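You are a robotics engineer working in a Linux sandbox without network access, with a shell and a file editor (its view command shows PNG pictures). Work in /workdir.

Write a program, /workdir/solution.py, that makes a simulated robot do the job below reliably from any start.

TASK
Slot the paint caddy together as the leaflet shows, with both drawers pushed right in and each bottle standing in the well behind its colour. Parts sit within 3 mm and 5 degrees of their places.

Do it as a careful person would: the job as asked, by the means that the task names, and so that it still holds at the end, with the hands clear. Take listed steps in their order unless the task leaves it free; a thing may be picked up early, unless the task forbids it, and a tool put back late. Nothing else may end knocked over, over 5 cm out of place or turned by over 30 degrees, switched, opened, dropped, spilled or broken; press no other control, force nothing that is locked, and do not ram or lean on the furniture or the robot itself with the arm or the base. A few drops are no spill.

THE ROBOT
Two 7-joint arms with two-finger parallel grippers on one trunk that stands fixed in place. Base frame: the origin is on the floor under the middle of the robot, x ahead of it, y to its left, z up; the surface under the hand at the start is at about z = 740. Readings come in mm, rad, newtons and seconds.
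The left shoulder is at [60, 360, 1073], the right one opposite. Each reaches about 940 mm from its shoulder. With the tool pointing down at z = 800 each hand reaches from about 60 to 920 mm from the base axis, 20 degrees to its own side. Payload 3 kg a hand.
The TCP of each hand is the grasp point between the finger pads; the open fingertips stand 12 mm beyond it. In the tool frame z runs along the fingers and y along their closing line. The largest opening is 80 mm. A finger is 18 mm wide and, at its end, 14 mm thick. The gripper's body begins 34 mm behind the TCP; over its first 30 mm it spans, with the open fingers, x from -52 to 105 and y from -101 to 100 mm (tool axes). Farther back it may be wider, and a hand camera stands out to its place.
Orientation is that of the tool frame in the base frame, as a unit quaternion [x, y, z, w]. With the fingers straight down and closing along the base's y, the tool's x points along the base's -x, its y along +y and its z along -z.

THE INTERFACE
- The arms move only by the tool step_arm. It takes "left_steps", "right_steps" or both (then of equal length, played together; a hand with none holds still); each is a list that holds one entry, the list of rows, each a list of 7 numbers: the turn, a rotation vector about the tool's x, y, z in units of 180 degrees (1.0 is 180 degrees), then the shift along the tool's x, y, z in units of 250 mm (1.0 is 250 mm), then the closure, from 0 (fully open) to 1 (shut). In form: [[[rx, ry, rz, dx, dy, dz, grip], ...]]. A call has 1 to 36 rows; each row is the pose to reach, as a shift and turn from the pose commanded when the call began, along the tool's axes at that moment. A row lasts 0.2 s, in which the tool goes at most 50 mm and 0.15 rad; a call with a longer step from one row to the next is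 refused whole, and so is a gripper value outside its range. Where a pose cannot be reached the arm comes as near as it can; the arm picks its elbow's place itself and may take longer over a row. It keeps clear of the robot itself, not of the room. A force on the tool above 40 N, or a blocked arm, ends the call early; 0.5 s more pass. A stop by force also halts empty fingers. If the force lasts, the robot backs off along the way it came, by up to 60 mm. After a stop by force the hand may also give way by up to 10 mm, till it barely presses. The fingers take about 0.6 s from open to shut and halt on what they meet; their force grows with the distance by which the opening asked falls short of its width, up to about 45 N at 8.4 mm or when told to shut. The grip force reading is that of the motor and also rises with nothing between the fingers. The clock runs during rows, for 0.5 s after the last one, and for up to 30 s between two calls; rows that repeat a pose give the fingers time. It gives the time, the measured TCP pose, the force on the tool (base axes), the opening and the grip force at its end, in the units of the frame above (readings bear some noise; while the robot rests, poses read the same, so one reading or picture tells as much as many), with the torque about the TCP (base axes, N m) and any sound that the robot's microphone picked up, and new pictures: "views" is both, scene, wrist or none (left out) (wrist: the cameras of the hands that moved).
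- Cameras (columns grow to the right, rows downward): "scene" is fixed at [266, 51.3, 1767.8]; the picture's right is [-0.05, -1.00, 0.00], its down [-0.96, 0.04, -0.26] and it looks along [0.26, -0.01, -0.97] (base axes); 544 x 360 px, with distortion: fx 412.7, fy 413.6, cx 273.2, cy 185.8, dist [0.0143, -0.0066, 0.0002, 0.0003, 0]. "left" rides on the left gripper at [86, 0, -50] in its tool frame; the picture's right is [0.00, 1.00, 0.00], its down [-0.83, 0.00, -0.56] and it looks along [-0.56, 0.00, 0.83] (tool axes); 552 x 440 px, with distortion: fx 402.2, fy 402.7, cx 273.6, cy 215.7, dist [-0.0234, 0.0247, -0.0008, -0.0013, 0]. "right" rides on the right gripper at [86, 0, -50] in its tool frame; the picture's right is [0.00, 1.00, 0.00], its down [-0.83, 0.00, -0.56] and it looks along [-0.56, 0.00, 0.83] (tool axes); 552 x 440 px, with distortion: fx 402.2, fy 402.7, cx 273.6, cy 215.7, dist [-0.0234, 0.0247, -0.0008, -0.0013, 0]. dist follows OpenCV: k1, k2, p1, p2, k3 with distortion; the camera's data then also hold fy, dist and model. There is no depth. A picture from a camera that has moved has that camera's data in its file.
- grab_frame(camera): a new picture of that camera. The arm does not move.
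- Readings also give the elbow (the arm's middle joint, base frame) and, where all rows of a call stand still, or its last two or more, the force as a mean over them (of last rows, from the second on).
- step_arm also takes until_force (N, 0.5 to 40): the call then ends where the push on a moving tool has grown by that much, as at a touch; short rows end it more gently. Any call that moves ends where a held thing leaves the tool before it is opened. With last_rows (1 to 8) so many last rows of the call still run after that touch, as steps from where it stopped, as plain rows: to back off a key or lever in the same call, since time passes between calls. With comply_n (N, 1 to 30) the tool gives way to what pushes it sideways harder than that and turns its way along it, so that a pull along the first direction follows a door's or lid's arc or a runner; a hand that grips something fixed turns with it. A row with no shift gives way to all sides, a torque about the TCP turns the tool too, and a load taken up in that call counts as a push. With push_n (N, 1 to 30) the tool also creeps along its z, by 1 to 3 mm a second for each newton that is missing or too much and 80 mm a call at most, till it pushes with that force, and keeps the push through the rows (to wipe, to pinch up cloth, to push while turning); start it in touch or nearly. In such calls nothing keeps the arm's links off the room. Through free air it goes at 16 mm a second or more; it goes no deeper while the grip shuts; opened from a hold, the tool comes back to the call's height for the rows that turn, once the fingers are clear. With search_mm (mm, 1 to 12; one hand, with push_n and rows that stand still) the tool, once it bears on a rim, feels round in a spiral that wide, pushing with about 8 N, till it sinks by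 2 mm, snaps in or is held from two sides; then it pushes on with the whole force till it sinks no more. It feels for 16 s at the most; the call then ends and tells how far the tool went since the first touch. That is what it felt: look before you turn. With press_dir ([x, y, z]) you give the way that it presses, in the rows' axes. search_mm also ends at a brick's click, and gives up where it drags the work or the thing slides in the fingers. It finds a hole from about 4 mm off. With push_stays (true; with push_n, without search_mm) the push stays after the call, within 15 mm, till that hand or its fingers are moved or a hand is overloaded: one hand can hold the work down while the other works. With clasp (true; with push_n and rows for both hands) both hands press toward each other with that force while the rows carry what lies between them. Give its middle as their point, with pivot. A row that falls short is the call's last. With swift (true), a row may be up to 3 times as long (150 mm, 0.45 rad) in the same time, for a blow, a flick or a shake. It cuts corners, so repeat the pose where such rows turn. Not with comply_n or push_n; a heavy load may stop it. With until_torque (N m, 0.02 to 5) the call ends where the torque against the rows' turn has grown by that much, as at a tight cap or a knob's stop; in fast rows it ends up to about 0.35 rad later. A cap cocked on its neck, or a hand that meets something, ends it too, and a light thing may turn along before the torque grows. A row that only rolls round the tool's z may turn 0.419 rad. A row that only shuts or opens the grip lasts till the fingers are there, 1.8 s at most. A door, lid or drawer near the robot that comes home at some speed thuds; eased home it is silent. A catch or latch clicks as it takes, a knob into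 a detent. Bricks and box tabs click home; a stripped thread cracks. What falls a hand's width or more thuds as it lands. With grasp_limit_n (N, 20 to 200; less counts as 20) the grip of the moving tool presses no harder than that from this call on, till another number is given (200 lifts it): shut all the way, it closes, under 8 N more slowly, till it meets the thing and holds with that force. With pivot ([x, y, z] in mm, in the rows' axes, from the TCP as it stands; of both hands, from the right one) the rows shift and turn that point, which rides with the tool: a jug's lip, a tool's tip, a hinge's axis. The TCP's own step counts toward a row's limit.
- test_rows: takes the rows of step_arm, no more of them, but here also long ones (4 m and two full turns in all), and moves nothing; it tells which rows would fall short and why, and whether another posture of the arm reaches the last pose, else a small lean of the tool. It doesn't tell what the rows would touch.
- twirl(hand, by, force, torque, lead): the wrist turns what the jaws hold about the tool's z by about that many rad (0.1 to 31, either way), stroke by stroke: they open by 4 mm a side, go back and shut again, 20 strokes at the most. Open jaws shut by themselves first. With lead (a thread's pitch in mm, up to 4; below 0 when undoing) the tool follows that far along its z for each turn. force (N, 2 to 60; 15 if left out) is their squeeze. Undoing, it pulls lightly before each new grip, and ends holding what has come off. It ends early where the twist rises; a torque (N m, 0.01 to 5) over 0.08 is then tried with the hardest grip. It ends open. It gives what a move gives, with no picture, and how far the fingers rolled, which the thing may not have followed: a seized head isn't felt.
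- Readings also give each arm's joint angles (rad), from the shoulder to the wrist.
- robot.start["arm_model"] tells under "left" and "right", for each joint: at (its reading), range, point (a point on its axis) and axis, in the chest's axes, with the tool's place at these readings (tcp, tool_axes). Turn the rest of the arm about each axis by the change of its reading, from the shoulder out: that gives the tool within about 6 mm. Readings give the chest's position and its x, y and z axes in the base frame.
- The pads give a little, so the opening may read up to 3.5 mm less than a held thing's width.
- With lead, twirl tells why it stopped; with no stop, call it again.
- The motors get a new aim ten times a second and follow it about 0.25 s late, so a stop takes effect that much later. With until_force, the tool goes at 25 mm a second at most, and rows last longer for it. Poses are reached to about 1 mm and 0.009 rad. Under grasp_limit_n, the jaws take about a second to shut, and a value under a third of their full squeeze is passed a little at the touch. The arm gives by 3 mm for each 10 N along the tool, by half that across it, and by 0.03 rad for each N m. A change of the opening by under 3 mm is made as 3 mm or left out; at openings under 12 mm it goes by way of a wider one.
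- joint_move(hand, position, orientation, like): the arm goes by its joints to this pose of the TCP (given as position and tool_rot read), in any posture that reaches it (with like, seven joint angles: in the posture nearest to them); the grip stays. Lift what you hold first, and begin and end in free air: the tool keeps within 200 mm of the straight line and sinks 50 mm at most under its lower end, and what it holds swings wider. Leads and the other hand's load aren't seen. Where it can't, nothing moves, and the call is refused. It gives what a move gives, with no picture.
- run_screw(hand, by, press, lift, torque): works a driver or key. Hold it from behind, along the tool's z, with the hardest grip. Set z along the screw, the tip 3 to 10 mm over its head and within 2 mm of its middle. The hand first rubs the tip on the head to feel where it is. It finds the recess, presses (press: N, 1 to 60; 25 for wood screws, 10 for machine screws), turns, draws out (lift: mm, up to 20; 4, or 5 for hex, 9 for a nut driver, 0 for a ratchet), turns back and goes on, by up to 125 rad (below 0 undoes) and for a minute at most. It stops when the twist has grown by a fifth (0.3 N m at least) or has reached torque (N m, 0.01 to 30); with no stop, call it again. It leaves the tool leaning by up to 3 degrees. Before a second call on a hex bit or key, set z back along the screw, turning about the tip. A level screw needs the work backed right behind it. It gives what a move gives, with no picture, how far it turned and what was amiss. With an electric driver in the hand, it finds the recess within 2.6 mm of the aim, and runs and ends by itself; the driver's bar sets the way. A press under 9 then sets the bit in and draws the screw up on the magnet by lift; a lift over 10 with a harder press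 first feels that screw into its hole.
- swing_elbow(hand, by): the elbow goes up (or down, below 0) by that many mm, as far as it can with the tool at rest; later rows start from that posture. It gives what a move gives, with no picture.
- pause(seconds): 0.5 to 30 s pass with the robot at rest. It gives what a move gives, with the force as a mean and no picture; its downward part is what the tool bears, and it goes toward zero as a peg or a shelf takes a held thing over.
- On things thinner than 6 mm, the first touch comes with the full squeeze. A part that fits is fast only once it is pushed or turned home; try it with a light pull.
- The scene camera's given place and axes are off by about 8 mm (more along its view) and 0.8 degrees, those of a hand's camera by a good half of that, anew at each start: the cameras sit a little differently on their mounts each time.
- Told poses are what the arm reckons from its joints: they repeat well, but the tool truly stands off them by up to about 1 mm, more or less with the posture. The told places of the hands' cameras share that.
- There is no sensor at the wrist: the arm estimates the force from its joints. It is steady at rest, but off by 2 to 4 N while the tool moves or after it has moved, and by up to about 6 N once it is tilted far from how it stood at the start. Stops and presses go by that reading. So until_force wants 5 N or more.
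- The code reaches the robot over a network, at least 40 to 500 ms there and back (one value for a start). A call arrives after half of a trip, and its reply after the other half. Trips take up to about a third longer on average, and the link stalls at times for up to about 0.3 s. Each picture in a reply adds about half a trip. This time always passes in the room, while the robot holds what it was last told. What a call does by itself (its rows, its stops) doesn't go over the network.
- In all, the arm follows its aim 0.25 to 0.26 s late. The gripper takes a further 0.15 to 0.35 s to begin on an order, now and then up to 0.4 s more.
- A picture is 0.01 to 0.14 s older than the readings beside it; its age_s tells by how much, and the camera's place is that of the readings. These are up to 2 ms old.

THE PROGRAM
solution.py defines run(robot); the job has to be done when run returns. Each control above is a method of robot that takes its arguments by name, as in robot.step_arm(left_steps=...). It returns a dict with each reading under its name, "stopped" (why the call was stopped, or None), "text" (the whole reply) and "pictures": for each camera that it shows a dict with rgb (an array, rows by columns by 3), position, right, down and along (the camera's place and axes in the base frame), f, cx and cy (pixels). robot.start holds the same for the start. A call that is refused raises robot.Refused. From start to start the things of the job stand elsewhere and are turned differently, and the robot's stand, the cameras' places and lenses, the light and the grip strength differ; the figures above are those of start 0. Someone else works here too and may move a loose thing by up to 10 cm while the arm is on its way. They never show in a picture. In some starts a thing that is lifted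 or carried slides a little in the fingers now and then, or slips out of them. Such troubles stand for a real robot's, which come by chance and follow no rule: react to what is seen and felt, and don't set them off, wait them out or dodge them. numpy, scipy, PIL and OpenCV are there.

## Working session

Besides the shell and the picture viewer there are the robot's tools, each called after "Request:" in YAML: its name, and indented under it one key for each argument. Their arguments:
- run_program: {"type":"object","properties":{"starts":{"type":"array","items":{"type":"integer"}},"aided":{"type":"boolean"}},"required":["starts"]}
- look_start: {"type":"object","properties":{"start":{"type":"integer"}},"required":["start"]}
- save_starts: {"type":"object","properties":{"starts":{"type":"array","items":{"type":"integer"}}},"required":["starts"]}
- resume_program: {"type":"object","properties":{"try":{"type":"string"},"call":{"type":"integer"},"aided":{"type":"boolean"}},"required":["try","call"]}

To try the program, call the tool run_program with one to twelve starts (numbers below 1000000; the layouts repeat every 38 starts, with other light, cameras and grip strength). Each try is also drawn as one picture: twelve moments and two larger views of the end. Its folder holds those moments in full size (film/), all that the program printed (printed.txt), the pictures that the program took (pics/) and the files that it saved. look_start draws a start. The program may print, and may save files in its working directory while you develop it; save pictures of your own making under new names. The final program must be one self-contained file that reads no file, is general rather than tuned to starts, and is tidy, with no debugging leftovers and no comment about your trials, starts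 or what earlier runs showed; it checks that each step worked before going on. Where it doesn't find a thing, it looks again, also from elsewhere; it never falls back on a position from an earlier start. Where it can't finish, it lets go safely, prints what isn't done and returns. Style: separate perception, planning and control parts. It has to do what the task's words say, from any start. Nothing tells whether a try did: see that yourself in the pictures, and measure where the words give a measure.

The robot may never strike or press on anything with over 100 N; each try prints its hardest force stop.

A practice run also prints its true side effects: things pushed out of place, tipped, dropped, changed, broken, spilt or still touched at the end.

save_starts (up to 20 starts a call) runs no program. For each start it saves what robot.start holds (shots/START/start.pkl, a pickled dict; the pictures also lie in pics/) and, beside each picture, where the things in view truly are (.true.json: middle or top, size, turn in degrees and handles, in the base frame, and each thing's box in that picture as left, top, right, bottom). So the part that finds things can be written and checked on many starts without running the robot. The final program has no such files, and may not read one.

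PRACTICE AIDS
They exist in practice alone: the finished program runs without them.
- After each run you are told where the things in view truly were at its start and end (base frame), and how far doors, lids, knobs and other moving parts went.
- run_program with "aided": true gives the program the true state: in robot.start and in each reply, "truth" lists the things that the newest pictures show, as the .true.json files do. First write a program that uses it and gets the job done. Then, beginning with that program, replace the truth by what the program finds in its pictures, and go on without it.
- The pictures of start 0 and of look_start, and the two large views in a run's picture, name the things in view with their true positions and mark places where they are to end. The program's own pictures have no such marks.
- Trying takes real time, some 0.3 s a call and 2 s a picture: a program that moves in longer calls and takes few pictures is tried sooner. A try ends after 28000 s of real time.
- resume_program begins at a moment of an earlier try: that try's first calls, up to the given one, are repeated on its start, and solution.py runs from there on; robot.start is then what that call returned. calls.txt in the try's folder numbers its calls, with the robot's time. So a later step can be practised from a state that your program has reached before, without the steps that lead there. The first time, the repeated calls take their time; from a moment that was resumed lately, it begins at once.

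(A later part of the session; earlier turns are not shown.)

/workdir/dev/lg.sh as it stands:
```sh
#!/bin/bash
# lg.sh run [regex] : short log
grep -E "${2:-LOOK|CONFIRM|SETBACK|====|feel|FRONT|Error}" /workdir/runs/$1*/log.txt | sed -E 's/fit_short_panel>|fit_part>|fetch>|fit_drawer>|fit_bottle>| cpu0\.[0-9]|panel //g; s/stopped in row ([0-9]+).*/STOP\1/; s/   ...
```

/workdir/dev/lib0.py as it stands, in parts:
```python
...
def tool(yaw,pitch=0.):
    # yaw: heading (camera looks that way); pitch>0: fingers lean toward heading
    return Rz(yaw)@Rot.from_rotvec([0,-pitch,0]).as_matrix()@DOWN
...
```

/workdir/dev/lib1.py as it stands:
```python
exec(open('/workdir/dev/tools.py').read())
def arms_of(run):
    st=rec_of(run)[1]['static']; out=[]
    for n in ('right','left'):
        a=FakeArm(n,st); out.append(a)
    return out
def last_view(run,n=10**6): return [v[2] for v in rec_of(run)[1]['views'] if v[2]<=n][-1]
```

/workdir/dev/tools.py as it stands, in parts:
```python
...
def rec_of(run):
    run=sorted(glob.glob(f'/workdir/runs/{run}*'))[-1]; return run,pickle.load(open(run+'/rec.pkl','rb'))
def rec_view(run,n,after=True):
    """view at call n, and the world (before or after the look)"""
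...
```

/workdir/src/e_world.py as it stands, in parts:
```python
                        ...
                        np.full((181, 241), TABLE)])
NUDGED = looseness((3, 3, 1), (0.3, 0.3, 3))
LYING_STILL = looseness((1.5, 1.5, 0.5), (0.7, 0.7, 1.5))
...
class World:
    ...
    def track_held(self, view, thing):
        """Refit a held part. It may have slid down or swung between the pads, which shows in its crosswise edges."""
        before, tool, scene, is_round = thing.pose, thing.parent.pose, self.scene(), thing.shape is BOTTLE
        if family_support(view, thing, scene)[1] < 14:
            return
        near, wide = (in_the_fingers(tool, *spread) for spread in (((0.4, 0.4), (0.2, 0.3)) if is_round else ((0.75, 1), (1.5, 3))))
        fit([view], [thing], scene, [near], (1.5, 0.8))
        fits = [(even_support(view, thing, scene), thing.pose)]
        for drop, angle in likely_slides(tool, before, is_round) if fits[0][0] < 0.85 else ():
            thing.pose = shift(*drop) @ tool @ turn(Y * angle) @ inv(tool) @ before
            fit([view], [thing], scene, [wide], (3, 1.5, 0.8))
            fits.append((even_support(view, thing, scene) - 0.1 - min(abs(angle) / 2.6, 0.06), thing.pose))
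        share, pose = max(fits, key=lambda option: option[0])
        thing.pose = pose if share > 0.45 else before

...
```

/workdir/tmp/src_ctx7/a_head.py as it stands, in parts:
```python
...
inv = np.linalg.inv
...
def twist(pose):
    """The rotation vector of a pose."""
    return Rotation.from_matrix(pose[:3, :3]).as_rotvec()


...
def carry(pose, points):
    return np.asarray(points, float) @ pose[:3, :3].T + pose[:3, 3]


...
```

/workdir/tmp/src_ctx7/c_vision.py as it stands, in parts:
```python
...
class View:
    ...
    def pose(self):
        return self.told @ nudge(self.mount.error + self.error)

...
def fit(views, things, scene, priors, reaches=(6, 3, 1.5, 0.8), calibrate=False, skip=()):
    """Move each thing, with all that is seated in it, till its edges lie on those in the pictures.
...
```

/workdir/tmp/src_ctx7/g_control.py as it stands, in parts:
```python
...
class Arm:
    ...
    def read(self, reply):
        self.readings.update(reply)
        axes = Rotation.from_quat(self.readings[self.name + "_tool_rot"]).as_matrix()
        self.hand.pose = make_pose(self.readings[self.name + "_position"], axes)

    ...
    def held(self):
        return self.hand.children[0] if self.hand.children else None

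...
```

```bash
cd /workdir && cat dev/hooks.py | cut -c1-260
```

```text
# ---- dev hooks ----
import pickle, sys, time, traceback, base64, zlib
np.set_printoptions(precision=2, suppress=True, linewidth=200)
RESUME = None
_LOG = open('log.txt', 'w'); _N = [0]; _T = [0.0]; _VIEWS = []; _JOB = [None]; _TRUTH = []
def log(*a):
    _LOG.write(f'{_N[0]:4d} {_T[0]:6.1f} ' + ' '.join(map(str, a)) + '\n'); _LOG.flush()
def chain():
    f = sys._getframe(2); out = []
    while f and f.f_code.co_name != 'run':
        n = f.f_code.co_name
        if not n.startswith('_') and n not in ('<lambda>', 'follow', 'command', '<listcomp>', '<genexpr>'): out.append(n)
        f = f.f_back
    return '>'.join(out[::-1][-4:])
class _Proxy:
    def __init__(s, r): s.r = r; s.start = r.start; s.Refused = r.Refused
    def __getattr__(s, name):
        f = getattr(s.r, name)
        def _call(**k):
            rep = f(**k); _N[0] += 1; _T[0] = rep.get('t', _T[0])
            h = k.get('camera') or k.get('hand') or ('left' if 'left_steps' in k else 'right')
            if h == 'scene': h = 'left'
            if name != 'grab_frame':
                rows = len(k[h + '_steps'][0]) if h + '_steps' in k else name
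                snd = [v for kk, v in rep.items() if 'sound' in kk and v]
                log(h[0], chain(), rows, np.round(rep[h + '_position'], 1).tolist(), 'F', np.round(rep[h + '_contact_force']).astype(int).tolist(), 'w', rep[h + '_grip_width'], (rep['stopped'] or '')[:40], *snd, 'J', np.round(rep[h + '_joint angles'], 1).tolis
            extra = [l for l in rep['text'].splitlines() if not l.startswith(('t:', 'left_', 'right_', 'chest', 'truth', 'picture')) and 'force on the tool changed' not in l and 'joints allow' not in l]
            if name != 'grab_frame' and extra: log('TEXT', ' | '.join(extra)[:400], rep[h + '_joint angles'])
            if 'truth' in rep: _TRUTH.append((_N[0], rep['truth']))
            return rep
        return _call
def _snap(w): return [(k, t.pose.copy()) for k, t in enumerate(w.parts) if t in w.scene()]
_look0 = Arm.look
def _look(a):
    v = _look0(a)
    _VIEWS.append([a.name, f'{_N[0]} {chain()}', _N[0], v.told, v.tool, v.opening, v.focal, v.centre, v.distortion, a.mount.error.copy(), a.mount.cast, _snap(_JOB[0].world), None, _state(_JOB[0])])
    return v
Arm.look = _look
_jl0 = Job.look
def _jl(s, arm, *a, **k):
    before = {t: t.pose for t in s.world.scene()}; loc = arm.held.local if arm.held else None; c0 = time.process_time()
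    out = _jl0(s, arm, *a, **k); _VIEWS[-1][12] = _snap(s.world)
    msg = [f'{t.name}:{gap(before[t], t.pose)[0]:.1f}/{np.degrees(gap(before[t], t.pose)[1]):.1f}' if t in before else f'{t.name}:FOUND{t.pose[:2, 3].round()}' for t in out[1]]
    if arm.held and loc is not None:
        d = inv(arm.pose) @ arm.held.pose @ inv(loc); msg.append(f'HELD {arm.held.name} d={arm.held.local[:3, 3] - loc[:3, 3]} r={np.degrees(twist(d))} sup={np.round(family_support(out[0], arm.held, s.world.scene()), 2)}')
    log(arm.name[0], 'LOOK', chain(), *msg, 'missing ' + str([t.name for t in s.world.missing]) if s.world.missing else '', f'cpu{time.process_time() - c0:.1f}')
    return out
Job.look = _jl
_tr0 = World.track
def _tr(w, view, thing, prior, *a, **k):
    p0 = thing.pose; out = _tr0(w, view, thing, prior, *a, **k)
    if sys._getframe(1).f_code.co_name == 'is_seated':
        d = inv(p0) @ thing.pose; log('CONFIRM', thing.name, out, d[:3, 3], np.degrees(twist(d)), np.round(family_support(view, thing, w.scene()), 2))
    return out
World.track = _tr
_sf0 = World.search_fallen
def _sf(w, views, thing, centre):
    _sf0(w, views, thing, centre); log('SPACE', thing.name, 'MISSING' if thing in w.missing else 'fallen' if thing.fallen else thing.parent and thing.parent.name, thing.pose[:3, 3], 'tilt', np.degrees(np.arccos(np.clip(thing.pose[2, 2],-1,1))).round())
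World.search_fallen = _sf
_pk0 = Job.pick
def _pk(s, thing, plan):
    log('PICK', thing.name, '%.1f' % plan.cost, *[f'{L.arm.name[0]} w{L.grasp.width} lean {np.degrees(np.arccos(np.clip(-(L.source @ L.grasp.pose)[2, 2],-1,1))):.0f}>{np.degrees(np.arccos(np.clip(-(L.goal @ L.grasp.pose)[2, 2],-1,1))):.0f} tcp {L.grasp.pose[:3
Job.pick = _pk
_df0 = drawer_front
def drawer_front(*a):
    out = _df0(*a); log('FRONT', out); return out
_sb0 = Setback.__init__
def _sb(s, *a):
    log('SETBACK', chain(), *a); Exception.__init__(s, *a)
Setback.__init__ = _sb
def _state(j):
    w = j.world; hands = [a.hand for a in j.arms]; allp = w.parts + hands
    idx = lambda t: None if t is None else allp.index(t)
    return dict(parts=[(idx(t.parent), t.local.copy(), [idx(c) for c in t.children]) for t in allp], fallen=[t.fallen for t in allp], missing=[idx(t) for t in w.missing], bare=np.packbits(w.bare), votes=w.dot_votes.copy(),
        leaf=(w.leaflet.pose, w.leaflet.shape.boxes[0][:, 0]), arms=[(a.mount.error.copy(), a.mount.cast, a.aim, a.asked_opening, a.grasp and vars(a.grasp)) for a in j.arms],
        site=w.site, once=set(j.once_done))
def _restore(j, st):
    w = j.world; allp = w.parts + [a.hand for a in j.arms]
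    for t, (p, loc, ch) in zip(allp, st['parts']):
        t.parent = None if p is None else allp[p]; t.children = [allp[c] for c in ch]
        if t in w.parts: t.local = loc
    w.missing = [allp[k] for k in st['missing']]; w.bare = np.unpackbits(st['bare'])[:w.bare.size].reshape(w.bare.shape).astype(bool); w.dot_votes = st['votes']
    w.leaflet.pose = st['leaf'][0]; w.leaflet.shape = leaflet_shape(tuple(st['leaf'][1]))
    for a, (e, c, aim, op, g) in zip(j.arms, st['arms']): a.mount.error, a.mount.cast, a.aim, a.asked_opening, a.grasp = e, c, aim, op, g and Grasp(**g)
    w.site = st.get('site', st['kept'][0] if st.get('kept') else None); j.once_done = st.get('once', {'survey of the table', 'placing of the holder'})
    for t, f in zip(allp, st.get('fallen', [])): t.fallen = f
_STATES = {}
def _mark(name):
    f0 = getattr(Job, name)
    def _f(s, *a, **k):
        _STATES[_N[0]] = _state(s); log('=====', name); return f0(s, *a, **k)
    setattr(Job, name, _f)
for _name in ('fit_part', 'site_base', 'fit_drawer', 'recover', 'inspect', 'bring_holder_near', 'make_room', 'park', 'push'):
    if hasattr(Job, _name): _mark(_name)
_gb0 = Job.get_bearings
def _gb(s):
    if RESUME: return
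    _gb0(s)
    for a in s.arms: log('MOUNT', a.name, a.mount.error[:3], np.degrees(a.mount.error[3:]))
    for t in s.world.standing(): log('AT', t.name, t.pose[:3, 3], np.degrees(yaw_of(t.pose)).round(1))
    log('LEAF', s.world.leaflet.pose[:2, 3], s.world.leaflet.shape.boxes[0][:, 0])
Job.get_bearings = _gb
def run(robot):
    p = _Proxy(robot)
    if RESUME: p.start = {**pickle.loads(zlib.decompress(base64.b64decode(RESUME[2]))), **{k: v for k, v in robot.start.items() if k != 'pictures'}}; Arm.view_of0 = Arm.view_of; Arm.view_of = lambda s, r: Arm.view_of0(s, r) if 'pictures' in r else None
    job = _JOB[0] = Job(p)
    if RESUME: _N[0] = RESUME[0]; _restore(job, pickle.loads(zlib.decompress(base64.b64decode(RESUME[1]))))
    try:
        if 'TEST' in globals(): TEST(job)
        else: job.run()
    except Exception:
        log(traceback.format_exc()); print(traceback.format_exc()[-600:])
    finally:
        for t in job.world.scene(): log('END', t.name, t.parent and t.parent.name, t.pose[:3, 3], np.degrees(yaw_of(t.pose)).round(1))
        pickle.dump(dict(views=_VIEWS, states=_STATES, truth=_TRUTH, static={k: p.start[k] for k in ('arm_model', 'chest position', 'chest axes')}), open('rec.pkl', 'wb'))
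```

```bash
cd /workdir && bash dev/lg.sh 029_start37 'LOOK|CONFIRM|SETBACK|====|feel|PICK|SPACE' 170 | sed -E 's/ J \[.*//' | awk '$1>=38 && $1<=135' | head -90
```

```text
 42 74.3 r LOOK attempt>slot_in>hover top:1.3/0.1 base:1.7/0.1 HELD short d=[ 1.05 0.05 -1.99] r=[-0.22 -1.38 -0.14] sup=[ 0.89 44. ] 
 45 78.4 r LOOK attempt>slot_in>line_up base:0.6/0.0 HELD short d=[ 0.54 -0.09 -0.96] r=[-0.13 -0.6 0.02] sup=[ 0.84 43. ] 
 48 81.0 r LOOK attempt>slot_in>line_up base:0.4/0.0 HELD short d=[ 0.23 0.04 -0.15] r=[-0.07 -0.08 0. ] sup=[ 0.84 43. ] 
 49 83.1 r attempt>slot_in>feel 4 [739.6, -103.6, 792.4] F [-1, 1, 1] w 5.6 STOP4
 52 85.9 r LOOK attempt>slot_in>hover top:0.5/0.1 base:0.4/0.1 HELD short d=[1.59 0.03 1.5 ] r=[ 0.46 3.13 -0.57] sup=[ 0.93 44. ] 
 54 89.1 r LOOK attempt>slot_in>line_up base:0.5/0.1 HELD short d=[ 0.37 -0.05 -0.08] r=[ 0.19 0.19 -0.1 ] sup=[ 0.77 44. ] 
 55 90.9 r attempt>slot_in>feel 4 [741.5, -103.8, 798.9] F [1, 0, 1] w 5.6 STOP4
 58 93.8 r LOOK attempt>slot_in>hover top:0.3/0.2 base:0.5/0.1 HELD short d=[0.18 0.09 0.08] r=[-0.09 0.28 -0.14] sup=[ 0.77 44. ] 
 60 96.9 r LOOK attempt>slot_in>line_up base:0.6/0.1 HELD short d=[-2.14 0.04 -1.38] r=[-0.46 -3.5 0.52] sup=[ 0.86 43. ] 
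 62 98.6 r LOOK attempt>slot_in>line_up base:0.5/0.0 HELD short d=[ 0.16 -0.19 -0.17] r=[-0.01 -0.12 0.17] sup=[ 0.84 43. ] 
 63 100.5 r attempt>slot_in>feel 4 [739.7, -103.8, 792.5] F [1, 0, 1] w 5.6 STOP4
 66 103.3 r LOOK attempt>slot_in>hover top:0.3/0.1 base:0.7/0.1 HELD short d=[-0.1 0.08 -0.04] r=[-0.07 -0.02 -0.04] sup=[ 0.88 43. ] 
 68 106.5 r LOOK attempt>slot_in>line_up base:0.7/0.0 HELD short d=[ 0.02 -0.04 -0.07] r=[-0.01 -0.06 0.11] sup=[ 0.84 43. ] 
 69 108.2 r attempt>slot_in>feel 4 [740.0, -103.9, 797.3] F [0, 0, 0] w 5.6 STOP4
 72 111.1 r LOOK attempt>slot_in>hover top:0.1/0.0 base:0.6/0.0 HELD short d=[0.43 0.1 1.47] r=[ 0.3 2.04 -0.3 ] sup=[ 0.95 44. ] 
 74 114.2 r LOOK attempt>slot_in>line_up base:0.6/0.0 HELD short d=[-0.48 -0.03 -1.08] r=[-0.28 -1.75 0.25] sup=[ 0.86 43. ] 
 76 115.6 r LOOK attempt>slot_in>line_up base:0.3/0.0 HELD short d=[-0.05 -0.11 -0.36] r=[-0.01 -0.26 0.08] sup=[ 0.84 43. ] 
 77 117.5 r attempt>slot_in>feel 4 [739.6, -103.7, 797.6] F [0, 1, 1] w 5.6 STOP4
 78 118.5 SETBACK attempt>slot_in the short does not go in
 78 118.5 ===== recover
 81 122.0 r LOOK review>recover>put_away>set_down top:0.5/0.1 base:0.9/0.1 HELD short d=[0.14 0.17 0.13] r=[-0.06 0.09 -0.16] sup=[ 0.84 43. ] 
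 83 127.0 r recover>put_away>set_down>feel 6 [628.0, -125.5, 783.2] F [1, 1, 1] w 5.6 STOP6
 86 129.9 r LOOK review>recover>put_away>set_down top:0.1/0.0 base:0.2/0.1 missing ['short panel']
 89 133.8 r LOOK take_stock>find_missing>look_round>view_point holder:1.7/0.1 top:0.7/0.1 base:0.9/0.0 drawer:0.4/0.1 green bottle:0.7/0.0 blue bottle:0.4/0.0 missing ['s
 91 137.2 r LOOK take_stock>find_missing>look_round>view_point holder:0.8/0.1 top:0.0/0.0 base:0.4/0.1 drawer:0.7/0.1 red bottle:0.3/0.0 green bottle:0.3/0.0 missing ['sh
 93 142.6 r LOOK take_stock>find_missing>look_round>view_point holder:0.6/0.1 top:0.2/0.0 base:0.5/0.0 drawer:0.3/0.0 drawer:0.5/0.0 red bottle:0.5/0.0 green bottle:0.4/0
 93 142.6 SPACE short fallen [ 626.05 -153.6 742.52] tilt 90.0
 93 142.6 CONFIRM short None [0. 0. 0.] [-0. -0. -0.] [0. 0.]
 93 142.6 CONFIRM short None [0. 0. 0.] [-0. -0. -0.] [0.56 9. ]
 93 142.6 CONFIRM short None [0. 0. 0.] [-0. -0. -0.] [0. 0.]
 93 142.6 CONFIRM short None [0. 0. 0.] [-0. -0. -0.] [ 0.7 10. ]
 93 142.6 CONFIRM short None [0. 0. 0.] [-0. -0. -0.] [0.14 7. ]
 93 142.6 CONFIRM short None [0. 0. 0.] [-0. -0. -0.] [0. 0.]
 93 142.6 CONFIRM back True [-0.2 0.11 0.33] [ 0.1 0.42 -0.3 ] [ 0.88 33. ]
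 93 142.6 CONFIRM back True [ 0.05 0.13 -0.02] [0.02 0. 0.07] [ 1. 16.]
 93 142.6 CONFIRM back True [-0.05 0.11 0.12] [-0.24 0.21 -0.09] [ 1. 43.]
 93 142.6 ===== push
 96 167.9 r LOOK review>take_stock>push>expect top:1.4/0.0 drawer:0.7/0.1 drawer:0.8/0.1 red bottle:0.5/0.0 green bottle:0.7/0.0 blue bottle:1.1/0.1 short panel:0.6/0.1 
 97 174.3 r review>take_stock>push>feel 26 [626.3, -203.7, 754.1] F [1, 0, -1] w 0.0
 98 177.9 r review>take_stock>push>feel 15 [625.4, -144.1, 753.4] F [1, 0, 0] w 0.0
 103 187.8 r LOOK take_stock>find_missing>look_round>view_point holder:0.2/0.0 top:1.4/0.0 base:0.4/0.0 drawer:0.9/0.1 green bottle:0.7/0.2 blue bottle:0.9/0.1 missing ['
 105 191.3 r LOOK take_stock>find_missing>look_round>view_point holder:0.3/0.1 top:0.2/0.0 base:0.2/0.0 drawer:0.6/0.3 red bottle:0.2/0.0 green bottle:0.5/0.2 missing ['s
 107 196.8 r LOOK take_stock>find_missing>look_round>view_point holder:0.6/0.1 top:0.2/0.0 base:0.6/0.0 drawer:0.3/0.1 drawer:0.2/0.0 red bottle:0.5/0.0 green bottle:0.4/
 107 196.8 SPACE short fallen [ 626.43 -100.75 742.71] tilt 89.0
 107 196.8 CONFIRM short None [0. 0. 0.] [ 0. -0. -0.] [ 0.58 12. ]
 107 196.8 CONFIRM short True [-0.02 0.12 0. ] [-0.01 -0. 0.03] [ 0.75 16. ]
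 107 196.8 CONFIRM short None [0. 0. 0.] [ 0. -0. -0.] [0. 0.]
 107 196.8 CONFIRM short True [ 0.41 0.01 -0.35] [-0.04 0.18 -0.01] [ 0.95 37. ]
 107 196.8 CONFIRM short True [-0. 0.03 -0.01] [-0.01 0. 0.01] [ 0.81 26. ]
 107 196.8 CONFIRM short None [-0. -0. 0.] [ 0. -0. -0.] [0. 0.]
 107 196.8 CONFIRM back True [ 0.26 -0.11 -0.21] [-0.02 0.16 -0.04] [ 0.98 46. ]
 107 196.8 CONFIRM back True [ 0.21 0.01 -0.18] [-0.1 0.15 -0. ] [ 0.97 31. ]
 107 196.8 CONFIRM back True [-0.08 0.14 0.02] [-0.17 0.23 -0.15] [ 1. 74.]
 107 196.8 ===== park
 107 196.8 ===== park
 107 196.8 PICK green bottle 0.6 r w24 lean 0>0 tcp [ 0. 0. 49.]
 110 206.1 r LOOK park>pick>grip>expect holder:1.3/0.1 top:0.1/0.0 base:0.9/0.1 green bottle:0.3/0.0 short panel:0.2/0.2 
 112 210.8 r park>pick>grip>feel 14 [537.2, -79.8, 789.3] F [0, 2, 0] w 47.6
 113 210.8 r LOOK clear_way>park>pick>grip green bottle:0.4/0.0 
 118 218.3 r LOOK clear_way>park>put_down>set_down base:0.9/0.0 red bottle:1.0/0.0 short panel:1.0/0.5 HELD green bottle d=[ 0.12 0.16 -0.47] r=[ 0.07 -0.26 0. ] sup=[ 0.
 120 223.5 r park>put_down>set_down>feel 6 [425.3, -49.6, 788.2] F [0, 2, 1] w 23.2 STOP6
 123 226.4 r LOOK clear_way>park>put_down>set_down holder:0.4/0.1 short panel:1.0/2.0 green bottle:FOUND[424. -50.] 
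 123 226.4 ===== push
 126 240.8 r LOOK review>take_stock>push>expect top:0.5/0.1 base:2.9/0.1 short panel:2.4/1.8 
 127 246.9 r review>take_stock>push>feel 26 [675.6, -98.6, 754.0] F [0, 1, 0] w 4.0
 128 249.7 r review>take_stock>push>feel 11 [635.0, -99.8, 754.5] F [1, 1, -1] w 4.0
 133 256.5 r LOOK take_stock>find_missing>look_round>view_point holder:1.0/0.1 top:0.5/0.0 base:1.7/0.1 drawer:0.3/0.1 drawer:0.3/0.1 red bottle:0.1/0.0 green bottle:0.7/
 135 260.0 r LOOK take_stock>find_missing>look_round>view_point holder:0.5/0.1 top:0.5/0.1 base:0.4/0.1 drawer:0.3/0.0 red bottle:0.8/0.0 green bottle:0.3/0.0 missing ['s
```

```bash
cd /workdir && python dev/e11.py 029_start37 | head -30; cat dev/ov.py; python dev/ov.py 029_start37 42 52 54 60; bash dev/lg.sh 029_start37 'PICK|grip' 200 | head -8
```

```text
start37 48 f t>slot_in>line_up>look short panel err [ 1.6  0.1 -2.5] tilt 0.3 2 moved 1.1 lean 2.0
start37 52 f art>slot_in>hover>look short panel err [ 3.1 -0.8 -0.4] tilt 3.3 2 moved 1.0 lean 2.0
start37 54 f t>slot_in>line_up>look short panel err [ 2.9 -0.2 -0.2] tilt 0.4 1 moved 1.0 lean 1.0
start37 58 f art>slot_in>hover>look short panel err [ 3.5 -0.6  0.3] tilt 0.4 1 moved 0.8 lean 1.0
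start37 66 f art>slot_in>hover>look short panel err [ 2.  -0.3 -2.1] tilt 0.1 2 moved 0.9 lean 2.0
start37 150  rk>pick>hand_over>look short panel err [0.  0.4 0.1] tilt 59.5 60 moved 0 lean 60.0
start37 162  rk>pick>hand_over>look short panel err [-0.3 -0.8  0.1] tilt 59.1 59 moved 0 lean 59.0
start37 193  rk>pick>hand_over>look short panel err [0.3 0.7 0.5] tilt 44.3 45 moved 0 lean 45.0
start37 205  rk>pick>hand_over>look short panel err [6.4 0.2 2.9] tilt 17.0 45 moved 0 lean 45.0
start37 214  own>slot_in>hover>look short panel err [-0.6 -0.5  0.2] tilt 0.4 0 moved 3.9 lean 0.0
start37 366  art>slot_in>hover>look back panel err [ 1.2  0.  -2.5] tilt 1.5 0 moved 0 lean 0.0
start37 369  t>slot_in>line_up>look back panel err [ 0.5  0.5 -2.1] tilt 0.4 1 moved 1.2 lean 2.0
start37 542  art>slot_in>hover>look blue bottle err [ 0.4 -0.6  2.3] tilt 0.4 1 moved 0 lean 0.0
# ov.py run call [call...] : overlays into tmp/a.png
exec(open('/workdir/dev/tools.py').read())
ns=sys.argv[2:]; k=2 if len(ns)<=1 else 1.4 if len(ns)<=2 else 1; ims=[]
for n in ns:
    v,w=rec_view(sys.argv[1],abs(int(n)),int(n)>0); im=overlay(v,w.scene(),k=k).copy(); cv2.putText(im,v.tag,(4,14),0,.45,(0,255,255)); ims.append(im)
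show(ims,cols=min(len(ims),2 if len(ims)<5 else 3))
 31 55.1 PICK short 0.3 r w6 lean 0>0 tcp [ 0. 0. 14.]
 32 58.4 r pick>grip>set_opening 2 [496.9, -297.1, 951.2] F [0, 0, 0] w 24.0 J [0.1, -0.1, 0.1, 2.6, -0.3, 0.7, -1.6]
 33 61.0 r grip>travel>go>move 10 [495.5, 94.4, 857.1] F [0, 0, -1] w 24.0 J [0.5, 0.6, 0.3, 1.9, -0.2, 0.7, -0.8]
 34 61.0 r LOOK pick>grip>expect holder:1.6/0.3 
 35 62.4 r pick>grip>move 2 [496.0, 96.3, 842.1] F [1, 0, 0] w 24.0 J [0.5, 0.6, 0.3, 1.9, -0.3, 0.7, -0.8]
 36 65.8 r pick>grip>feel 14 [495.6, 96.4, 791.0] F [0, 1, 0] w 24.0 J [0.5, 0.7, 0.3, 1.9, -0.3, 0.6, -0.8]
 37 65.8 r LOOK pick>grip holder:0.3/0.1 
 38 67.5 r pick>grip>close_on>set_opening 2 [495.7, 96.5, 791.1] F [0, 1, 0] w 5.6 J [0.5, 0.7, 0.3, 1.9, -0.3, 0.6, -0.8]
```

View /workdir/tmp/a.png

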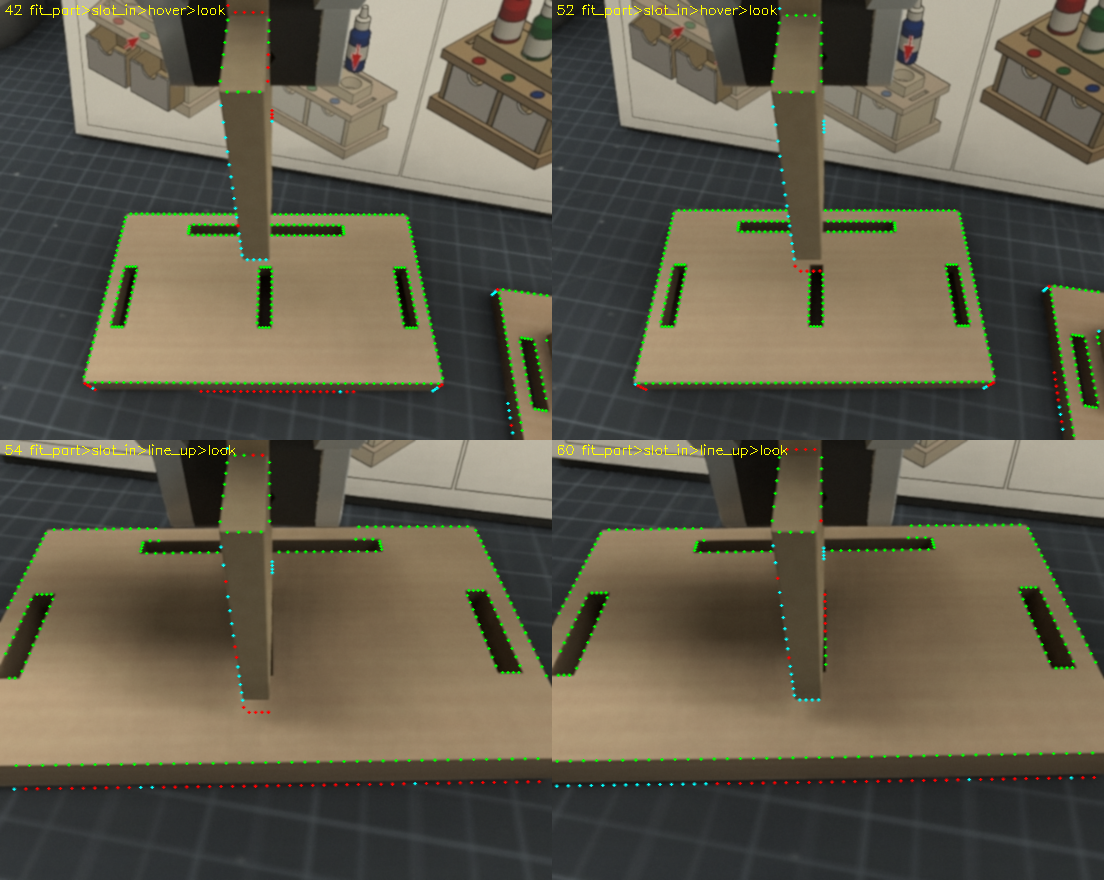

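```bash
cd /workdir && sed -n 95,229p src/c_vision.py; cat dev/e11.py | head -30
```

```text
        if colour not in self.memo:
            red, blue, light = np.moveaxis(self.tint, 2, 0)
            tests = {"red": lambda: (red > 0.65) & (blue > -0.55),
                     "green": lambda: (red < -0.25) & (blue < -0.25),
                     "blue": lambda: (blue > 0.3) & (red < -0.1),
                     "white": lambda: (light > 0.2) & (red - blue < 0.36) & (red - blue > 0.08) | (light > 0.75) & (
                         np.abs(red - blue) < 0.3),
                     "pale": lambda: (red - blue > 0.2) | (light > 0.55),
                     "birch": lambda: ((red - blue > 0.16) | (light > 0.55)) & (2 * red + blue < 0.21) & (red > -0.05),
                     "mat": lambda: (np.abs(red) < 0.09) & (np.abs(blue) < 0.11) & (np.abs(red - blue) < 0.13) & (
                         light < 0.6)}
            self.memo[colour] = tests[colour]().astype(np.float32)
        return self.memo[colour]


def find_edges(view, thing, scene, reach):
    """Look within reach (mm) of each visible model edge for the edge in the picture.

    Returns the model points (in the world), the edges' normals in the picture, how far along these the
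    edges were found (pixels), a weight that is 0 where there is none, and which are rims of lit faces.
    """
    pose = thing.pose
    points, tangents, inward = thing.shape.edges(carry(inv(pose), view.eye), pose[2, :3])
    points, tangents, inward = carry(pose, points), tangents @ pose[:3, :3].T, inward @ pose[:3, :3].T
    lit = inward.any(1)
    keep = view.sees(points, scene) & (lit | (reach < 2) | (thing.shape is BOTTLE) | (not thing.upright))
    if not keep.any():
        return np.zeros((0, 3)), np.zeros((0, 2)), np.zeros(0), np.zeros(0), np.zeros(0, bool)
    points, tangents, inward, lit = points[keep], tangents[keep], inward[keep], lit[keep]
    pixels = view.project(points)
    along = unit(view.project(points + 0.1 * tangents) - pixels)
    normals = along[:, ::-1] * (1, -1)
    normals[((view.project(points + 0.1 * inward) - pixels) * normals).sum(1) < 0] *= -1

    radius = np.clip(reach * view.focal[0] / np.linalg.norm(points - view.eye, axis=1), 2, 30)
    half = int(2 * radius.max()) + 5
    offsets = np.arange(-half, half + 1) / 2
    grid = pixels[:, None] + offsets[:, None] * normals[:, None]
    profile = sum(view.sample(view.rgb, grid + k * along[:, None]) for k in (-1.5, 0, 1.5)) / 3
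    slope = ndimage.gaussian_filter1d(profile, 1.4, axis=1, order=1) * 2
    strength = np.sqrt((slope ** 2).mean(2))
    peaks = (strength >= np.roll(strength, 1, 1)) & (strength > np.roll(strength, -1, 1))
    peaks &= (np.abs(offsets) <= radius[:, None]) & (~lit[:, None] | (slope[..., 0] > 0))
    merit = peaks * np.minimum(strength, 25) * np.exp(-(offsets / radius[:, None]) ** 2)
    rows, best = np.arange(len(points)), np.clip(merit.argmax(1), 1, 2 * half - 1)
    before, peak, after = (strength[rows, best + k] for k in (-1, 0, 1))
    found = offsets[best] + np.clip(0.25 * (before - after) / np.minimum(before - 2 * peak + after, -1e-6), -0.5, 0.5)
    weight = (merit.max(1) > 0) * np.clip((peak - 2) / 10, 0, 1)
    return points, normals, found, weight, lit


def agreement(view, thing, scene):
    """For a thing's visible edge points: which the picture shows in their place, which are lit rims, and their normals."""
    points, normals, found, weight, lit = find_edges(view, thing, scene, 1.0)
    allowed = np.maximum(1.0, 0.6 * view.focal[0] / np.linalg.norm(points - view.eye, axis=1))
    return (weight > 0.1) & (np.abs(found) < allowed), lit, normals


def support(view, thing, scene):
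    """The share of a thing's visible edges that the picture shows in their place, and their number."""
    agree, lit, _ = agreement(view, thing, scene)
    counted = agree[lit] if lit.sum() >= 30 else agree
    return (counted.mean() if len(counted) else 0.0), len(counted)


def even_support(view, thing, scene):
    """The like share, with the edges that run across the picture counting as much as those that run down it."""
    agree, _, normals = agreement(view, thing, scene)
    crosswise = np.abs(normals[:, 1]) > 0.7
    return np.mean([agree[group].sum() / (group.sum() + 1) for group in (crosswise, ~crosswise)])


def looseness(shifts, turns, axes=np.eye(3)):
    """A prior on a pose as an information matrix, from spreads along and about three axes (mm, degrees)."""
    frame = np.kron(np.eye(2), axes)
    return frame @ np.diag(np.r_[shifts, rad(turns)] ** -2.0) @ frame.T


ON_TABLE = looseness((30, 30, 0.5), (0.15, 0.15, 20))
ROUGHLY_ON_TABLE = looseness((30, 30, 5), (0.7, 0.7, 20))
ANYHOW = looseness((30, 30, 10), (15, 15, 20))


def fit(views, things, scene, priors, reaches=(6, 3, 1.5, 0.8), calibrate=False, skip=()):
    """Move each thing, with all that is seated in it, till its edges lie on those in the pictures.

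    With calibrate, the camera's error on its mount and a small error of each view are fitted too.
    Pairs (view, thing) in skip are left out.
    """
    count = len(things)
    if calibrate:
        priors = [*priors, looseness((6, 6, 6), (0.7, 0.7, 0.7))] + [looseness((0.3,) * 3, (0.04,) * 3)] * len(views)
    starts = [thing.pose for thing in things]
    state = np.zeros((len(priors), 6))
    if calibrate:
        state[count:] = [views[0].mount.error] + [view.error for view in views]
    prior = np.zeros((state.size, state.size))
    for k, block in enumerate(priors):
        prior[6 * k:6 * k + 6, 6 * k:6 * k + 6] = block
    for reach in reaches:
        matches = []
        for (v, view), (t, thing) in itertools.product(enumerate(views), enumerate(things)):
            if (view, thing) not in skip:
                parts = [find_edges(view, member, scene, reach) for member in thing.family()]
                points, normals, found, weight, _ = (np.concatenate(column) for column in zip(*parts))
                if len(points):
                    aims = (view.project(points) * normals).sum(1) + found
                    matches.append((v, t, carry(inv(thing.pose), points), normals, aims, weight))
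        for tighten in (1.0, 0.6, 0.4):
            hessian, gradient = prior.copy(), -prior @ state.ravel()
            for v, t, local, normals, aims, weight in matches:
                view, pose, camera = views[v], things[t].pose, views[v].pose
                points = carry(pose, local)
                seen = carry(inv(camera), points)
                scale = view.focal[0] / seen[:, 2]
                errors = aims - (view.project(points) * normals).sum(1)
                weights = 2 * weight / (1 + (errors / np.maximum(0.5, 0.6 * tighten * reach * scale)) ** 2) ** 2
                pull = scale[:, None] * np.c_[normals, -(normals * seen[:, :2]).sum(1) / seen[:, 2]]
                world = pull @ camera[:3, :3].T
                jacobian, blocks = np.c_[world, np.cross(points - pose[:3, 3], world)], [t]
                if calibrate:
                    own = -np.c_[pull, np.cross(seen, pull)]
                    jacobian, blocks = np.c_[jacobian, own, own], [t, count, count + 1 + v]
                index = (6 * np.array(blocks)[:, None] + np.arange(6)).ravel()
                hessian[np.ix_(index, index)] += jacobian.T @ (weights[:, None] * jacobian)
                gradient[index] += jacobian.T @ (weights * errors)
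            state += np.linalg.solve(hessian, gradient).reshape(-1, 6)
            for thing, start, six in zip(things, starts, state):
                thing.pose = make_pose(start[:3, 3] + six[:3], turn(six[3:])[:3, :3] @ start[:3, :3])
            if calibrate:
                views[0].mount.error = state[count].copy()
                for view, six in zip(views, state[count + 1:]):
                    view.error = six.copy()


# true pose of the held part in the tool frame at each look, against the estimate
exec(open('/workdir/dev/tools.py').read())
for path in sorted(glob.glob(f'/workdir/runs/{sys.argv[1]}*')):
    run=os.path.basename(path); rec=rec_of(run)[1]; truth=dict(rec['truth']); last=None
    for r in rec['views']:
        st=r[13]; held=[k for k,(p,_,_) in enumerate(st['parts'][:12]) if p is not None and p>=12]
        if not held or r[12] is None or r[2] not in truth: last=None; continue
        k=held[0]; t=World().parts[k]; pose=dict(r[12])[k]; c=carry(pose,(t.shape.corners.min(0)+t.shape.corners.max(0))/2)
        key={'panel':t.name.split()[0],'bottle':t.colour,'drawer':'drawer','top':'caddy top'}[t.shape.kind]
        T=[x for x in truth[r[2]] if key in x['name']]
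        if not T: continue
        T=min(T,key=lambda x:np.linalg.norm(np.array(x['centre'])-c)); e=(c-T['centre'])@r[4][:3,:3]; tilt=np.degrees(np.arccos(abs(pose[2,2])))
        own=carry(inv(r[4]),T['centre']); moved=0 if last is None else np.linalg.norm(own-last); last=own
        if np.abs(e).max()>2 or abs(tilt-min(T['tilt'],180-T['tilt']))>2.5 or moved>2 or min(T['tilt'],180-T['tilt'])>2: print(run[4:],r[1][:4],r[1][-22:],t.name,'err',e.round(1),'tilt',tilt.round(1),T['tilt'],'moved',round(moved,1),'lean',np.degrees(np.arccos(-r[4][2,2])).round())
```

```bash
cd /workdir && python - <<'E'
p='src/c_vision.py'; s=open(p).read()
s=s.replace('''def fit(views, things, scene, priors, reaches=(6, 3, 1.5, 0.8), calibrate=False, skip=()):''','''def fit(views, things, scene, priors, reaches=(6, 3, 1.5, 0.8), calibrate=False, skip=(), lengthwise=1.0):''')
s=s.replace('''    Pairs (view, thing) in skip are left out.
''','''    Pairs (view, thing) in skip are left out; lengthwise is the weight of edges that run down the picture.
''')
s=s.replace('''                    matches.append((v, t, carry(inv(thing.pose), points), normals, aims, weight))
''','''                    weight = weight * np.where(is_crosswise(normals), 1.0, lengthwise)
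                    matches.append((v, t, carry(inv(thing.pose), points), normals, aims, weight))
''')
s=s.replace('''    crosswise = np.abs(normals[:, 1]) > 0.7
''','''    crosswise = is_crosswise(normals)
''')
s=s.replace('''def agreement(view''','''def is_crosswise(normals):
    return np.abs(normals[:, 1]) > 0.7


def agreement(view''')
open(p,'w').write(s)
p='src/e_world.py'; s=open(p).read()
s=s.replace('''        fit([view], [thing], scene, [near], (1.5, 0.8))
        fits =''','''        # A panel is seen edge on, where a slight error in its apparent thickness would pass for a shift along the view.
        refit = partial(fit, [view], [thing], scene, lengthwise=LW if thing.shape.kind == "panel" else 1.0)
        refit([near], (1.5, 0.8))
        fits =''')
s=s.replace('''            fit([view], [thing], scene, [wide], (3, 1.5, 0.8))
''','''            refit([wide], (3, 1.5, 0.8))
''')
s=s.replace('NUDGED =','LW = 0.04\nNUDGED =',1)
open(p,'w').write(s)
E
cat > dev/e22.py <<'E'
# replay of held panel tracking
exec(open('/workdir/dev/lib1.py').read())
out={1.0:[],0.1:[],0.03:[]}
for path in sorted(glob.glob('runs/02[69]_start*')):
    run=os.path.basename(path); rec=rec_of(run)[1]; truth=dict(rec['truth']); seqs=[]; last=None
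    for r in rec['views']:
        st=r[13]; held=[k for k,(p,_,_) in enumerate(st['parts'][:12]) if p is not None and p>=12]
        if not held or held[0]<8 or r[12] is None or 'slot_in' not in r[1] or r[2] not in truth: last=None; continue
        if last!=held[0]: seqs.append((held[0],[]))
        last=held[0]; seqs[-1][1].append(r)
    for k,rs in seqs:
        views=[rec_view(run,r[2],False) for r in rs[:6]]; loc0=views[0][1].parts[k].local
        T=[x for x in truth[rs[len(views)-1][2]] if views[0][1].parts[k].name.split()[0] in x['name']]
        line=f'{run[4:]} {rs[0][2]} {views[0][1].parts[k].name[:5]} n{len(views)}'
        for LW in out:
            loc=loc0
            for v,w in views:
                t=w.parts[k]; t.parent.pose=v.tool; t.local=loc; w.track_held(v,t); loc=t.local
            d=(loc-loc0)[:3,3]; sw=np.degrees(twist(loc@inv(loc0)))[1]; tab=(carry(loc,[[0,0,26],[0,0,-26]])-carry(loc0,[[0,0,26],[0,0,-26]]))[carry(loc,[[0,0,26],[0,0,-26]])[:,2].argmax()]
            c=t.pose[:3,3]; TT=min(T,key=lambda x:np.linalg.norm(np.array(x['centre'])-c)); e=(c-TT['centre'])@v.tool[:3,:3]
            out[LW].append(np.r_[d,sw,tab[:2],e]); line+=' | tab %.1f %.1f z %.1f sw %.1f'%(*tab[:2],d[2],sw)
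        if max(np.abs(o[-1][:4]).max() for o in out.values())>1.8: print(line)
    rec_of.cache_clear()
for LW,o in out.items(): o=np.array(o); print(LW,len(o),'mean',np.median(o,0),'p80',np.percentile(np.abs(o),80,axis=0),'p95',np.percentile(np.abs(o),95,axis=0))
E
time python dev/e22.py
```

```text
start22 127 back  n2 | tab 0.4 0.0 z -2.3 sw -0.8 | tab -0.1 -0.0 z -0.6 sw -0.2 | tab -0.1 -0.0 z -0.5 sw -0.2
start37 42 short n6 | tab 4.7 0.0 z -1.6 sw 1.5 | tab 0.1 0.2 z -0.6 sw -0.5 | tab 0.0 0.2 z -0.6 sw -0.5
start37 164 short n3 | tab 0.8 0.3 z -2.0 sw -1.2 | tab 0.2 0.3 z -0.2 sw -0.1 | tab 0.1 0.2 z -0.0 sw -0.0
start37 214 short n1 | tab -0.6 -0.1 z -3.6 sw 0.3 | tab -4.7 -0.1 z -1.6 sw -5.2 | tab 0.2 -0.0 z 8.9 sw 0.5
start37 244 short n2 | tab 0.6 0.4 z -2.0 sw -1.3 | tab 0.1 0.3 z -0.4 sw -0.3 | tab 0.0 0.3 z -0.3 sw -0.3
start37 280 short n2 | tab -0.7 0.1 z -1.5 sw -1.9 | tab -1.0 0.1 z -0.6 sw -1.3 | tab -1.1 0.0 z -0.3 sw -1.2
start37 349 short n2 | tab 0.5 -0.0 z -1.5 sw -2.0 | tab -0.1 0.0 z 0.3 sw -0.8 | tab -0.2 0.0 z 0.7 sw -0.6
start37 366 back  n2 | tab 0.1 0.1 z -3.3 sw -1.6 | tab -0.5 0.0 z -0.9 sw -0.6 | tab -0.5 0.1 z -0.6 sw -0.5
1.0 54 mean [ 0.21  0.1  -0.56 -0.54 -0.06  0.15  0.09 -0.03 -0.29] p80 [0.55 0.28 1.22 0.93 0.56 0.36 0.94 0.5  1.25] p95 [1.24 0.4  2.11 1.54 0.83 0.48 1.39 0.71 1.89]
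0.1 54 mean [ 0.1   0.06 -0.45 -0.51 -0.09  0.07 -0.01 -0.01 -0.08] p80 [0.36 0.23 0.69 0.7  0.4  0.23 0.74 0.48 1.01] p95 [0.62 0.31 1.13 0.96 0.85 0.33 1.37 0.75 1.47]
0.03 54 mean [ 0.05  0.05 -0.38 -0.49 -0.11  0.05 -0.04 -0.02 -0.06] p80 [0.31 0.2  0.65 0.66 0.37 0.18 0.7  0.49 1.13] p95 [0.6  0.28 1.12 0.93 0.68 0.26 1.3  0.74 1.43]
real	1m3.799s
user	1m3.300s
sys	0m0.166s
```

```bash
cd /workdir && python - <<'E'
p='src/e_world.py'; s=open(p).read()
s=s.replace('''        refit = partial(fit, [view], [thing], scene, lengthwise=LW if thing.shape.kind == "panel" else 1.0)
        refit([near], (1.5, 0.8))
''','''        fit([view], [thing], scene, [near], (1.5, 0.8), lengthwise=0.05 if thing.shape.kind == "panel" else 1.0)
''')
s=s.replace('''            refit([wide], (3, 1.5, 0.8))
''','''            fit([view], [thing], scene, [wide], (3, 1.5, 0.8))
''')
s=s.replace('LW = 0.04\n','')
open(p,'w').write(s)
E
bash dev/lg.sh 029_start37 'LOOK|SETBACK|====|feel|PICK|SPACE|regrip' 190 | sed -E 's/ J \[.*//; s/(holder|top|base|drawer|(red|green|blue) bottle):[0-9.]+\/[0-9.]+ //g' | awk '$1>=137 && $1<=262' | grep -v look_round | head -70
```

```text
 137 265.4 SPACE short fallen [ 592.32 -102.74 743.02] tilt 90.0
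 137 265.4 ===== park
 137 265.4 PICK short 4.8 l w66 lean 30>60 tcp [ 0. 14. 0.] r w6 lean 60>0 tcp [ 0. 0. 14.]
 141 278.7 l LOOK park>pick>grip>expect short panel:1.0/0.0 
 143 285.3 l park>pick>grip>feel 23 [593.2, -102.6, 756.5] F [0, -1, 1] w 80.0
 144 285.3 l LOOK take_stock>park>pick>grip short panel:0.5/0.5 
 150 294.1 l LOOK take_stock>park>pick>hand_over HELD short d=[ 0.04 -0.03 0.02] r=[ 0.39 -0.01 -0.39] sup=[ 0.79 71. ] 
 157 305.6 r park>pick>hand_over>feel 12 [501.3, -9.0, 997.9] F [-2, -2, -1] w 24.0
 162 315.3 r LOOK take_stock>park>pick>hand_over HELD short d=[-0.08 -0.03 -0.68] r=[ 0.24 -0.92 -0.26] sup=[ 0.94 34. ] 
 164 322.1 r LOOK park>put_down>slot_in>hover HELD short d=[ 0.84 0.28 -1.36] r=[-0.73 -0.83 0.2 ] sup=[ 0.91 43. ] 
 166 325.2 r LOOK park>put_down>slot_in>line_up HELD short d=[ 0.41 -0.21 -0.36] r=[ 0.01 -0.2 -0.05] sup=[ 0.81 43. ] 
 167 327.4 r park>put_down>slot_in>feel 4 [495.8, 98.4, 791.9] F [2, 0, 1] w 5.6 STOP4
 170 330.7 r LOOK park>put_down>slot_in>hover HELD short d=[ 0.09 -0.08 -0.25] r=[ 0.01 -0.18 0.02] sup=[ 0.9 42. ] 
 170 330.7 SETBACK park>put_down>slot_in>hover the way to the place of the short is not free
 170 330.7 ===== recover
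 172 333.6 r LOOK review>recover>put_away>set_down HELD short d=[-0. 0.04 -0.06] r=[ 0.17 -0.01 -0.22] sup=[ 0.9 42. ] 
 173 335.4 SETBACK recover>put_away>set_down>move the short has slipped out of the fingers
 173 335.4 ===== recover
 182 350.1 SPACE short fallen [429.57 98.72 772.31] tilt 90.0
 182 350.1 ===== park
 182 350.1 PICK short 3.5 r w6 lean 0>45 tcp [27. 0. 0.] l w6 lean 45>0 tcp [ 0. 0. 14.]
 185 359.2 r LOOK park>pick>grip>expect short panel:0.5/0.3 
 187 363.5 r park>pick>grip>feel 12 [429.8, 98.8, 798.8] F [1, 1, 1] w 24.8
 188 363.5 r LOOK take_stock>park>pick>grip short panel:0.3/0.3 
 193 371.7 r LOOK take_stock>park>pick>hand_over HELD short d=[-0.48 0.2 -0.09] r=[-0.1 -0.29 -0.12] sup=[ 0.95 59. ] 
 200 385.3 l park>pick>hand_over>feel 12 [500.3, 14.3, 997.4] F [-2, 1, 1] w 24.4
 205 394.6 l LOOK take_stock>park>pick>hand_over HELD short d=[ 6.47 -0.1 2.83] r=[-0.07 27.76 -0.13] sup=[ 0.87 38. ] 
 206 396.4 l regrip>travel>go>raise_elbow swing_elbow [500.3, 14.4, 997.4] F [-2, 1, 0] w 5.6
 207 402.0 l regrip>travel>go>move 25 [575.3, -75.2, 897.4] F [0, 0, 1] w 5.6
 208 408.7 l slot_in>hover>regrip>feel 30 [575.7, -75.7, 784.1] F [-2, 2, 10] w 5.6
 209 410.7 l slot_in>hover>regrip>set_opening 2 [575.7, -75.6, 784.2] F [-1, 0, 3] w 10.4
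 210 411.5 l slot_in>hover>regrip>feel 1 [574.4, -75.2, 780.4] F [-1, -1, 3] w 10.4
 211 413.0 l slot_in>hover>regrip>set_opening 2 [574.3, -75.2, 780.3] F [-1, -1, 3] w 5.6
 212 414.8 l hover>regrip>lift>move 6 [574.8, -74.9, 889.1] F [-1, 0, 1] w 5.6
 214 418.4 l LOOK park>put_down>slot_in>hover HELD short d=[-0.75 -0.17 -3.64] r=[-0.07 0.29 -0.02] sup=[ 0.95 66. ] 
 214 418.4 SETBACK park>put_down>slot_in>hover the way to the place of the short is not free
 214 418.4 ===== recover
 216 424.5 l LOOK review>recover>put_away>set_down HELD short d=[ 0.33 0.12 -1.03] r=[-0.03 -0.7 -0.01] sup=[ 0.95 66. ] 
 218 429.5 l recover>put_away>set_down>feel 6 [400.6, 49.6, 780.1] F [-1, 0, 2] w 5.6 STOP6
 221 432.6 l LOOK review>recover>put_away>set_down missing ['short panel']
 231 451.4 SPACE short fallen [400.1 49.46 768.95] tilt 0.0
 231 451.4 ===== park
 231 451.4 PICK short 0.3 r w6 lean 0>0 tcp [ 0. 0. 14.]
 235 464.7 r LOOK park>pick>grip>expect short panel:0.7/0.1 
 237 469.7 r park>pick>grip>feel 16 [398.2, 49.9, 783.3] F [1, 0, 1] w 24.4
 238 469.7 r LOOK take_stock>park>pick>grip short panel:0.1/0.2 
 244 477.9 r LOOK park>put_down>slot_in>hover HELD short d=[ 0.99 0.17 -1.52] r=[-0.33 -0.95 0.04] sup=[ 0.91 44. ] 
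 246 481.1 r LOOK park>put_down>slot_in>line_up HELD short d=[ 0.18 0.06 -0.49] r=[-0.08 -0.3 -0.04] sup=[ 0.82 44. ] 
 247 483.1 r park>put_down>slot_in>feel 4 [495.8, 98.4, 792.0] F [1, 0, 0] w 5.6 STOP4
 250 486.0 r LOOK take_stock>park>put_down>slot_in 
 250 486.0 ===== push
 250 486.0 ===== fit_part
 250 486.0 ===== push
 250 486.0 PICK short 0.3 r w6 lean 0>0 tcp [ 0. 0. 14.]
 252 487.4 r LOOK pick>grip>expect 
 252 487.4 SETBACK pick>grip the short has been moved
 252 487.4 ===== recover
 259 501.4 ===== push
 259 501.4 ===== fit_part
 259 501.4 ===== push
 259 501.4 PICK short 0.3 r w6 lean 0>0 tcp [ 0. 0. 14.]
 262 508.4 r LOOK pick>grip>expect 
 262 508.4 SETBACK pick>grip the short has been moved
 262 508.4 ===== recover
```

```bash
cd /workdir && bash dev/lg.sh 029_start37 'LOOK|SETBACK|====|PICK|SPACE|CONF' 250 | sed -E 's/ J \[.*//' | awk '$1>=246 && $1<=275' | grep -v CONFIRM | head -30; python dev/ov.py 029_start37 250 252 262 -262
```

```text
 246 481.1 r LOOK park>put_down>slot_in>line_up holder:0.7/0.2 HELD short d=[ 0.18 0.06 -0.49] r=[-0.08 -0.3 -0.04] sup=[ 0.82 44. ] 
 250 486.0 r LOOK take_stock>park>put_down>slot_in 
 250 486.0 ===== push
 250 486.0 ===== fit_part
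 250 486.0 ===== push
 250 486.0 PICK short 0.3 r w6 lean 0>0 tcp [ 0. 0. 14.]
 252 487.4 r LOOK pick>grip>expect 
 252 487.4 SETBACK pick>grip the short has been moved
 252 487.4 ===== recover
 255 492.1 r LOOK take_stock>find_missing>look_round>view_point base:2.0/0.1 holder:FOUND[558. 107.] 
 257 496.1 r LOOK take_stock>find_missing>look_round>view_point holder:0.8/0.2 green bottle:0.4/0.0 
 259 501.4 r LOOK take_stock>find_missing>look_round>view_point holder:0.5/0.2 base:0.3/0.0 green bottle:0.1/0.0 
 259 501.4 ===== push
 259 501.4 ===== fit_part
 259 501.4 ===== push
 259 501.4 PICK short 0.3 r w6 lean 0>0 tcp [ 0. 0. 14.]
 262 508.4 r LOOK pick>grip>expect 
 262 508.4 SETBACK pick>grip the short has been moved
 262 508.4 ===== recover
 265 513.4 r LOOK take_stock>find_missing>look_round>view_point base:0.1/0.0 holder:FOUND[558. 107.] 
 267 517.3 r LOOK take_stock>find_missing>look_round>view_point holder:1.0/0.2 green bottle:0.3/0.0 
 269 522.7 r LOOK take_stock>find_missing>look_round>view_point holder:0.5/0.2 base:0.3/0.2 green bottle:0.3/0.0 
 269 522.7 ===== push
 269 522.7 ===== fit_part
 269 522.7 ===== push
 269 522.7 PICK short 0.3 r w6 lean 0>0 tcp [ 0. 0. 14.]
 272 530.2 r LOOK pick>grip>expect holder:1.4/0.2 
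 275 535.0 r LOOK pick>grip 
```

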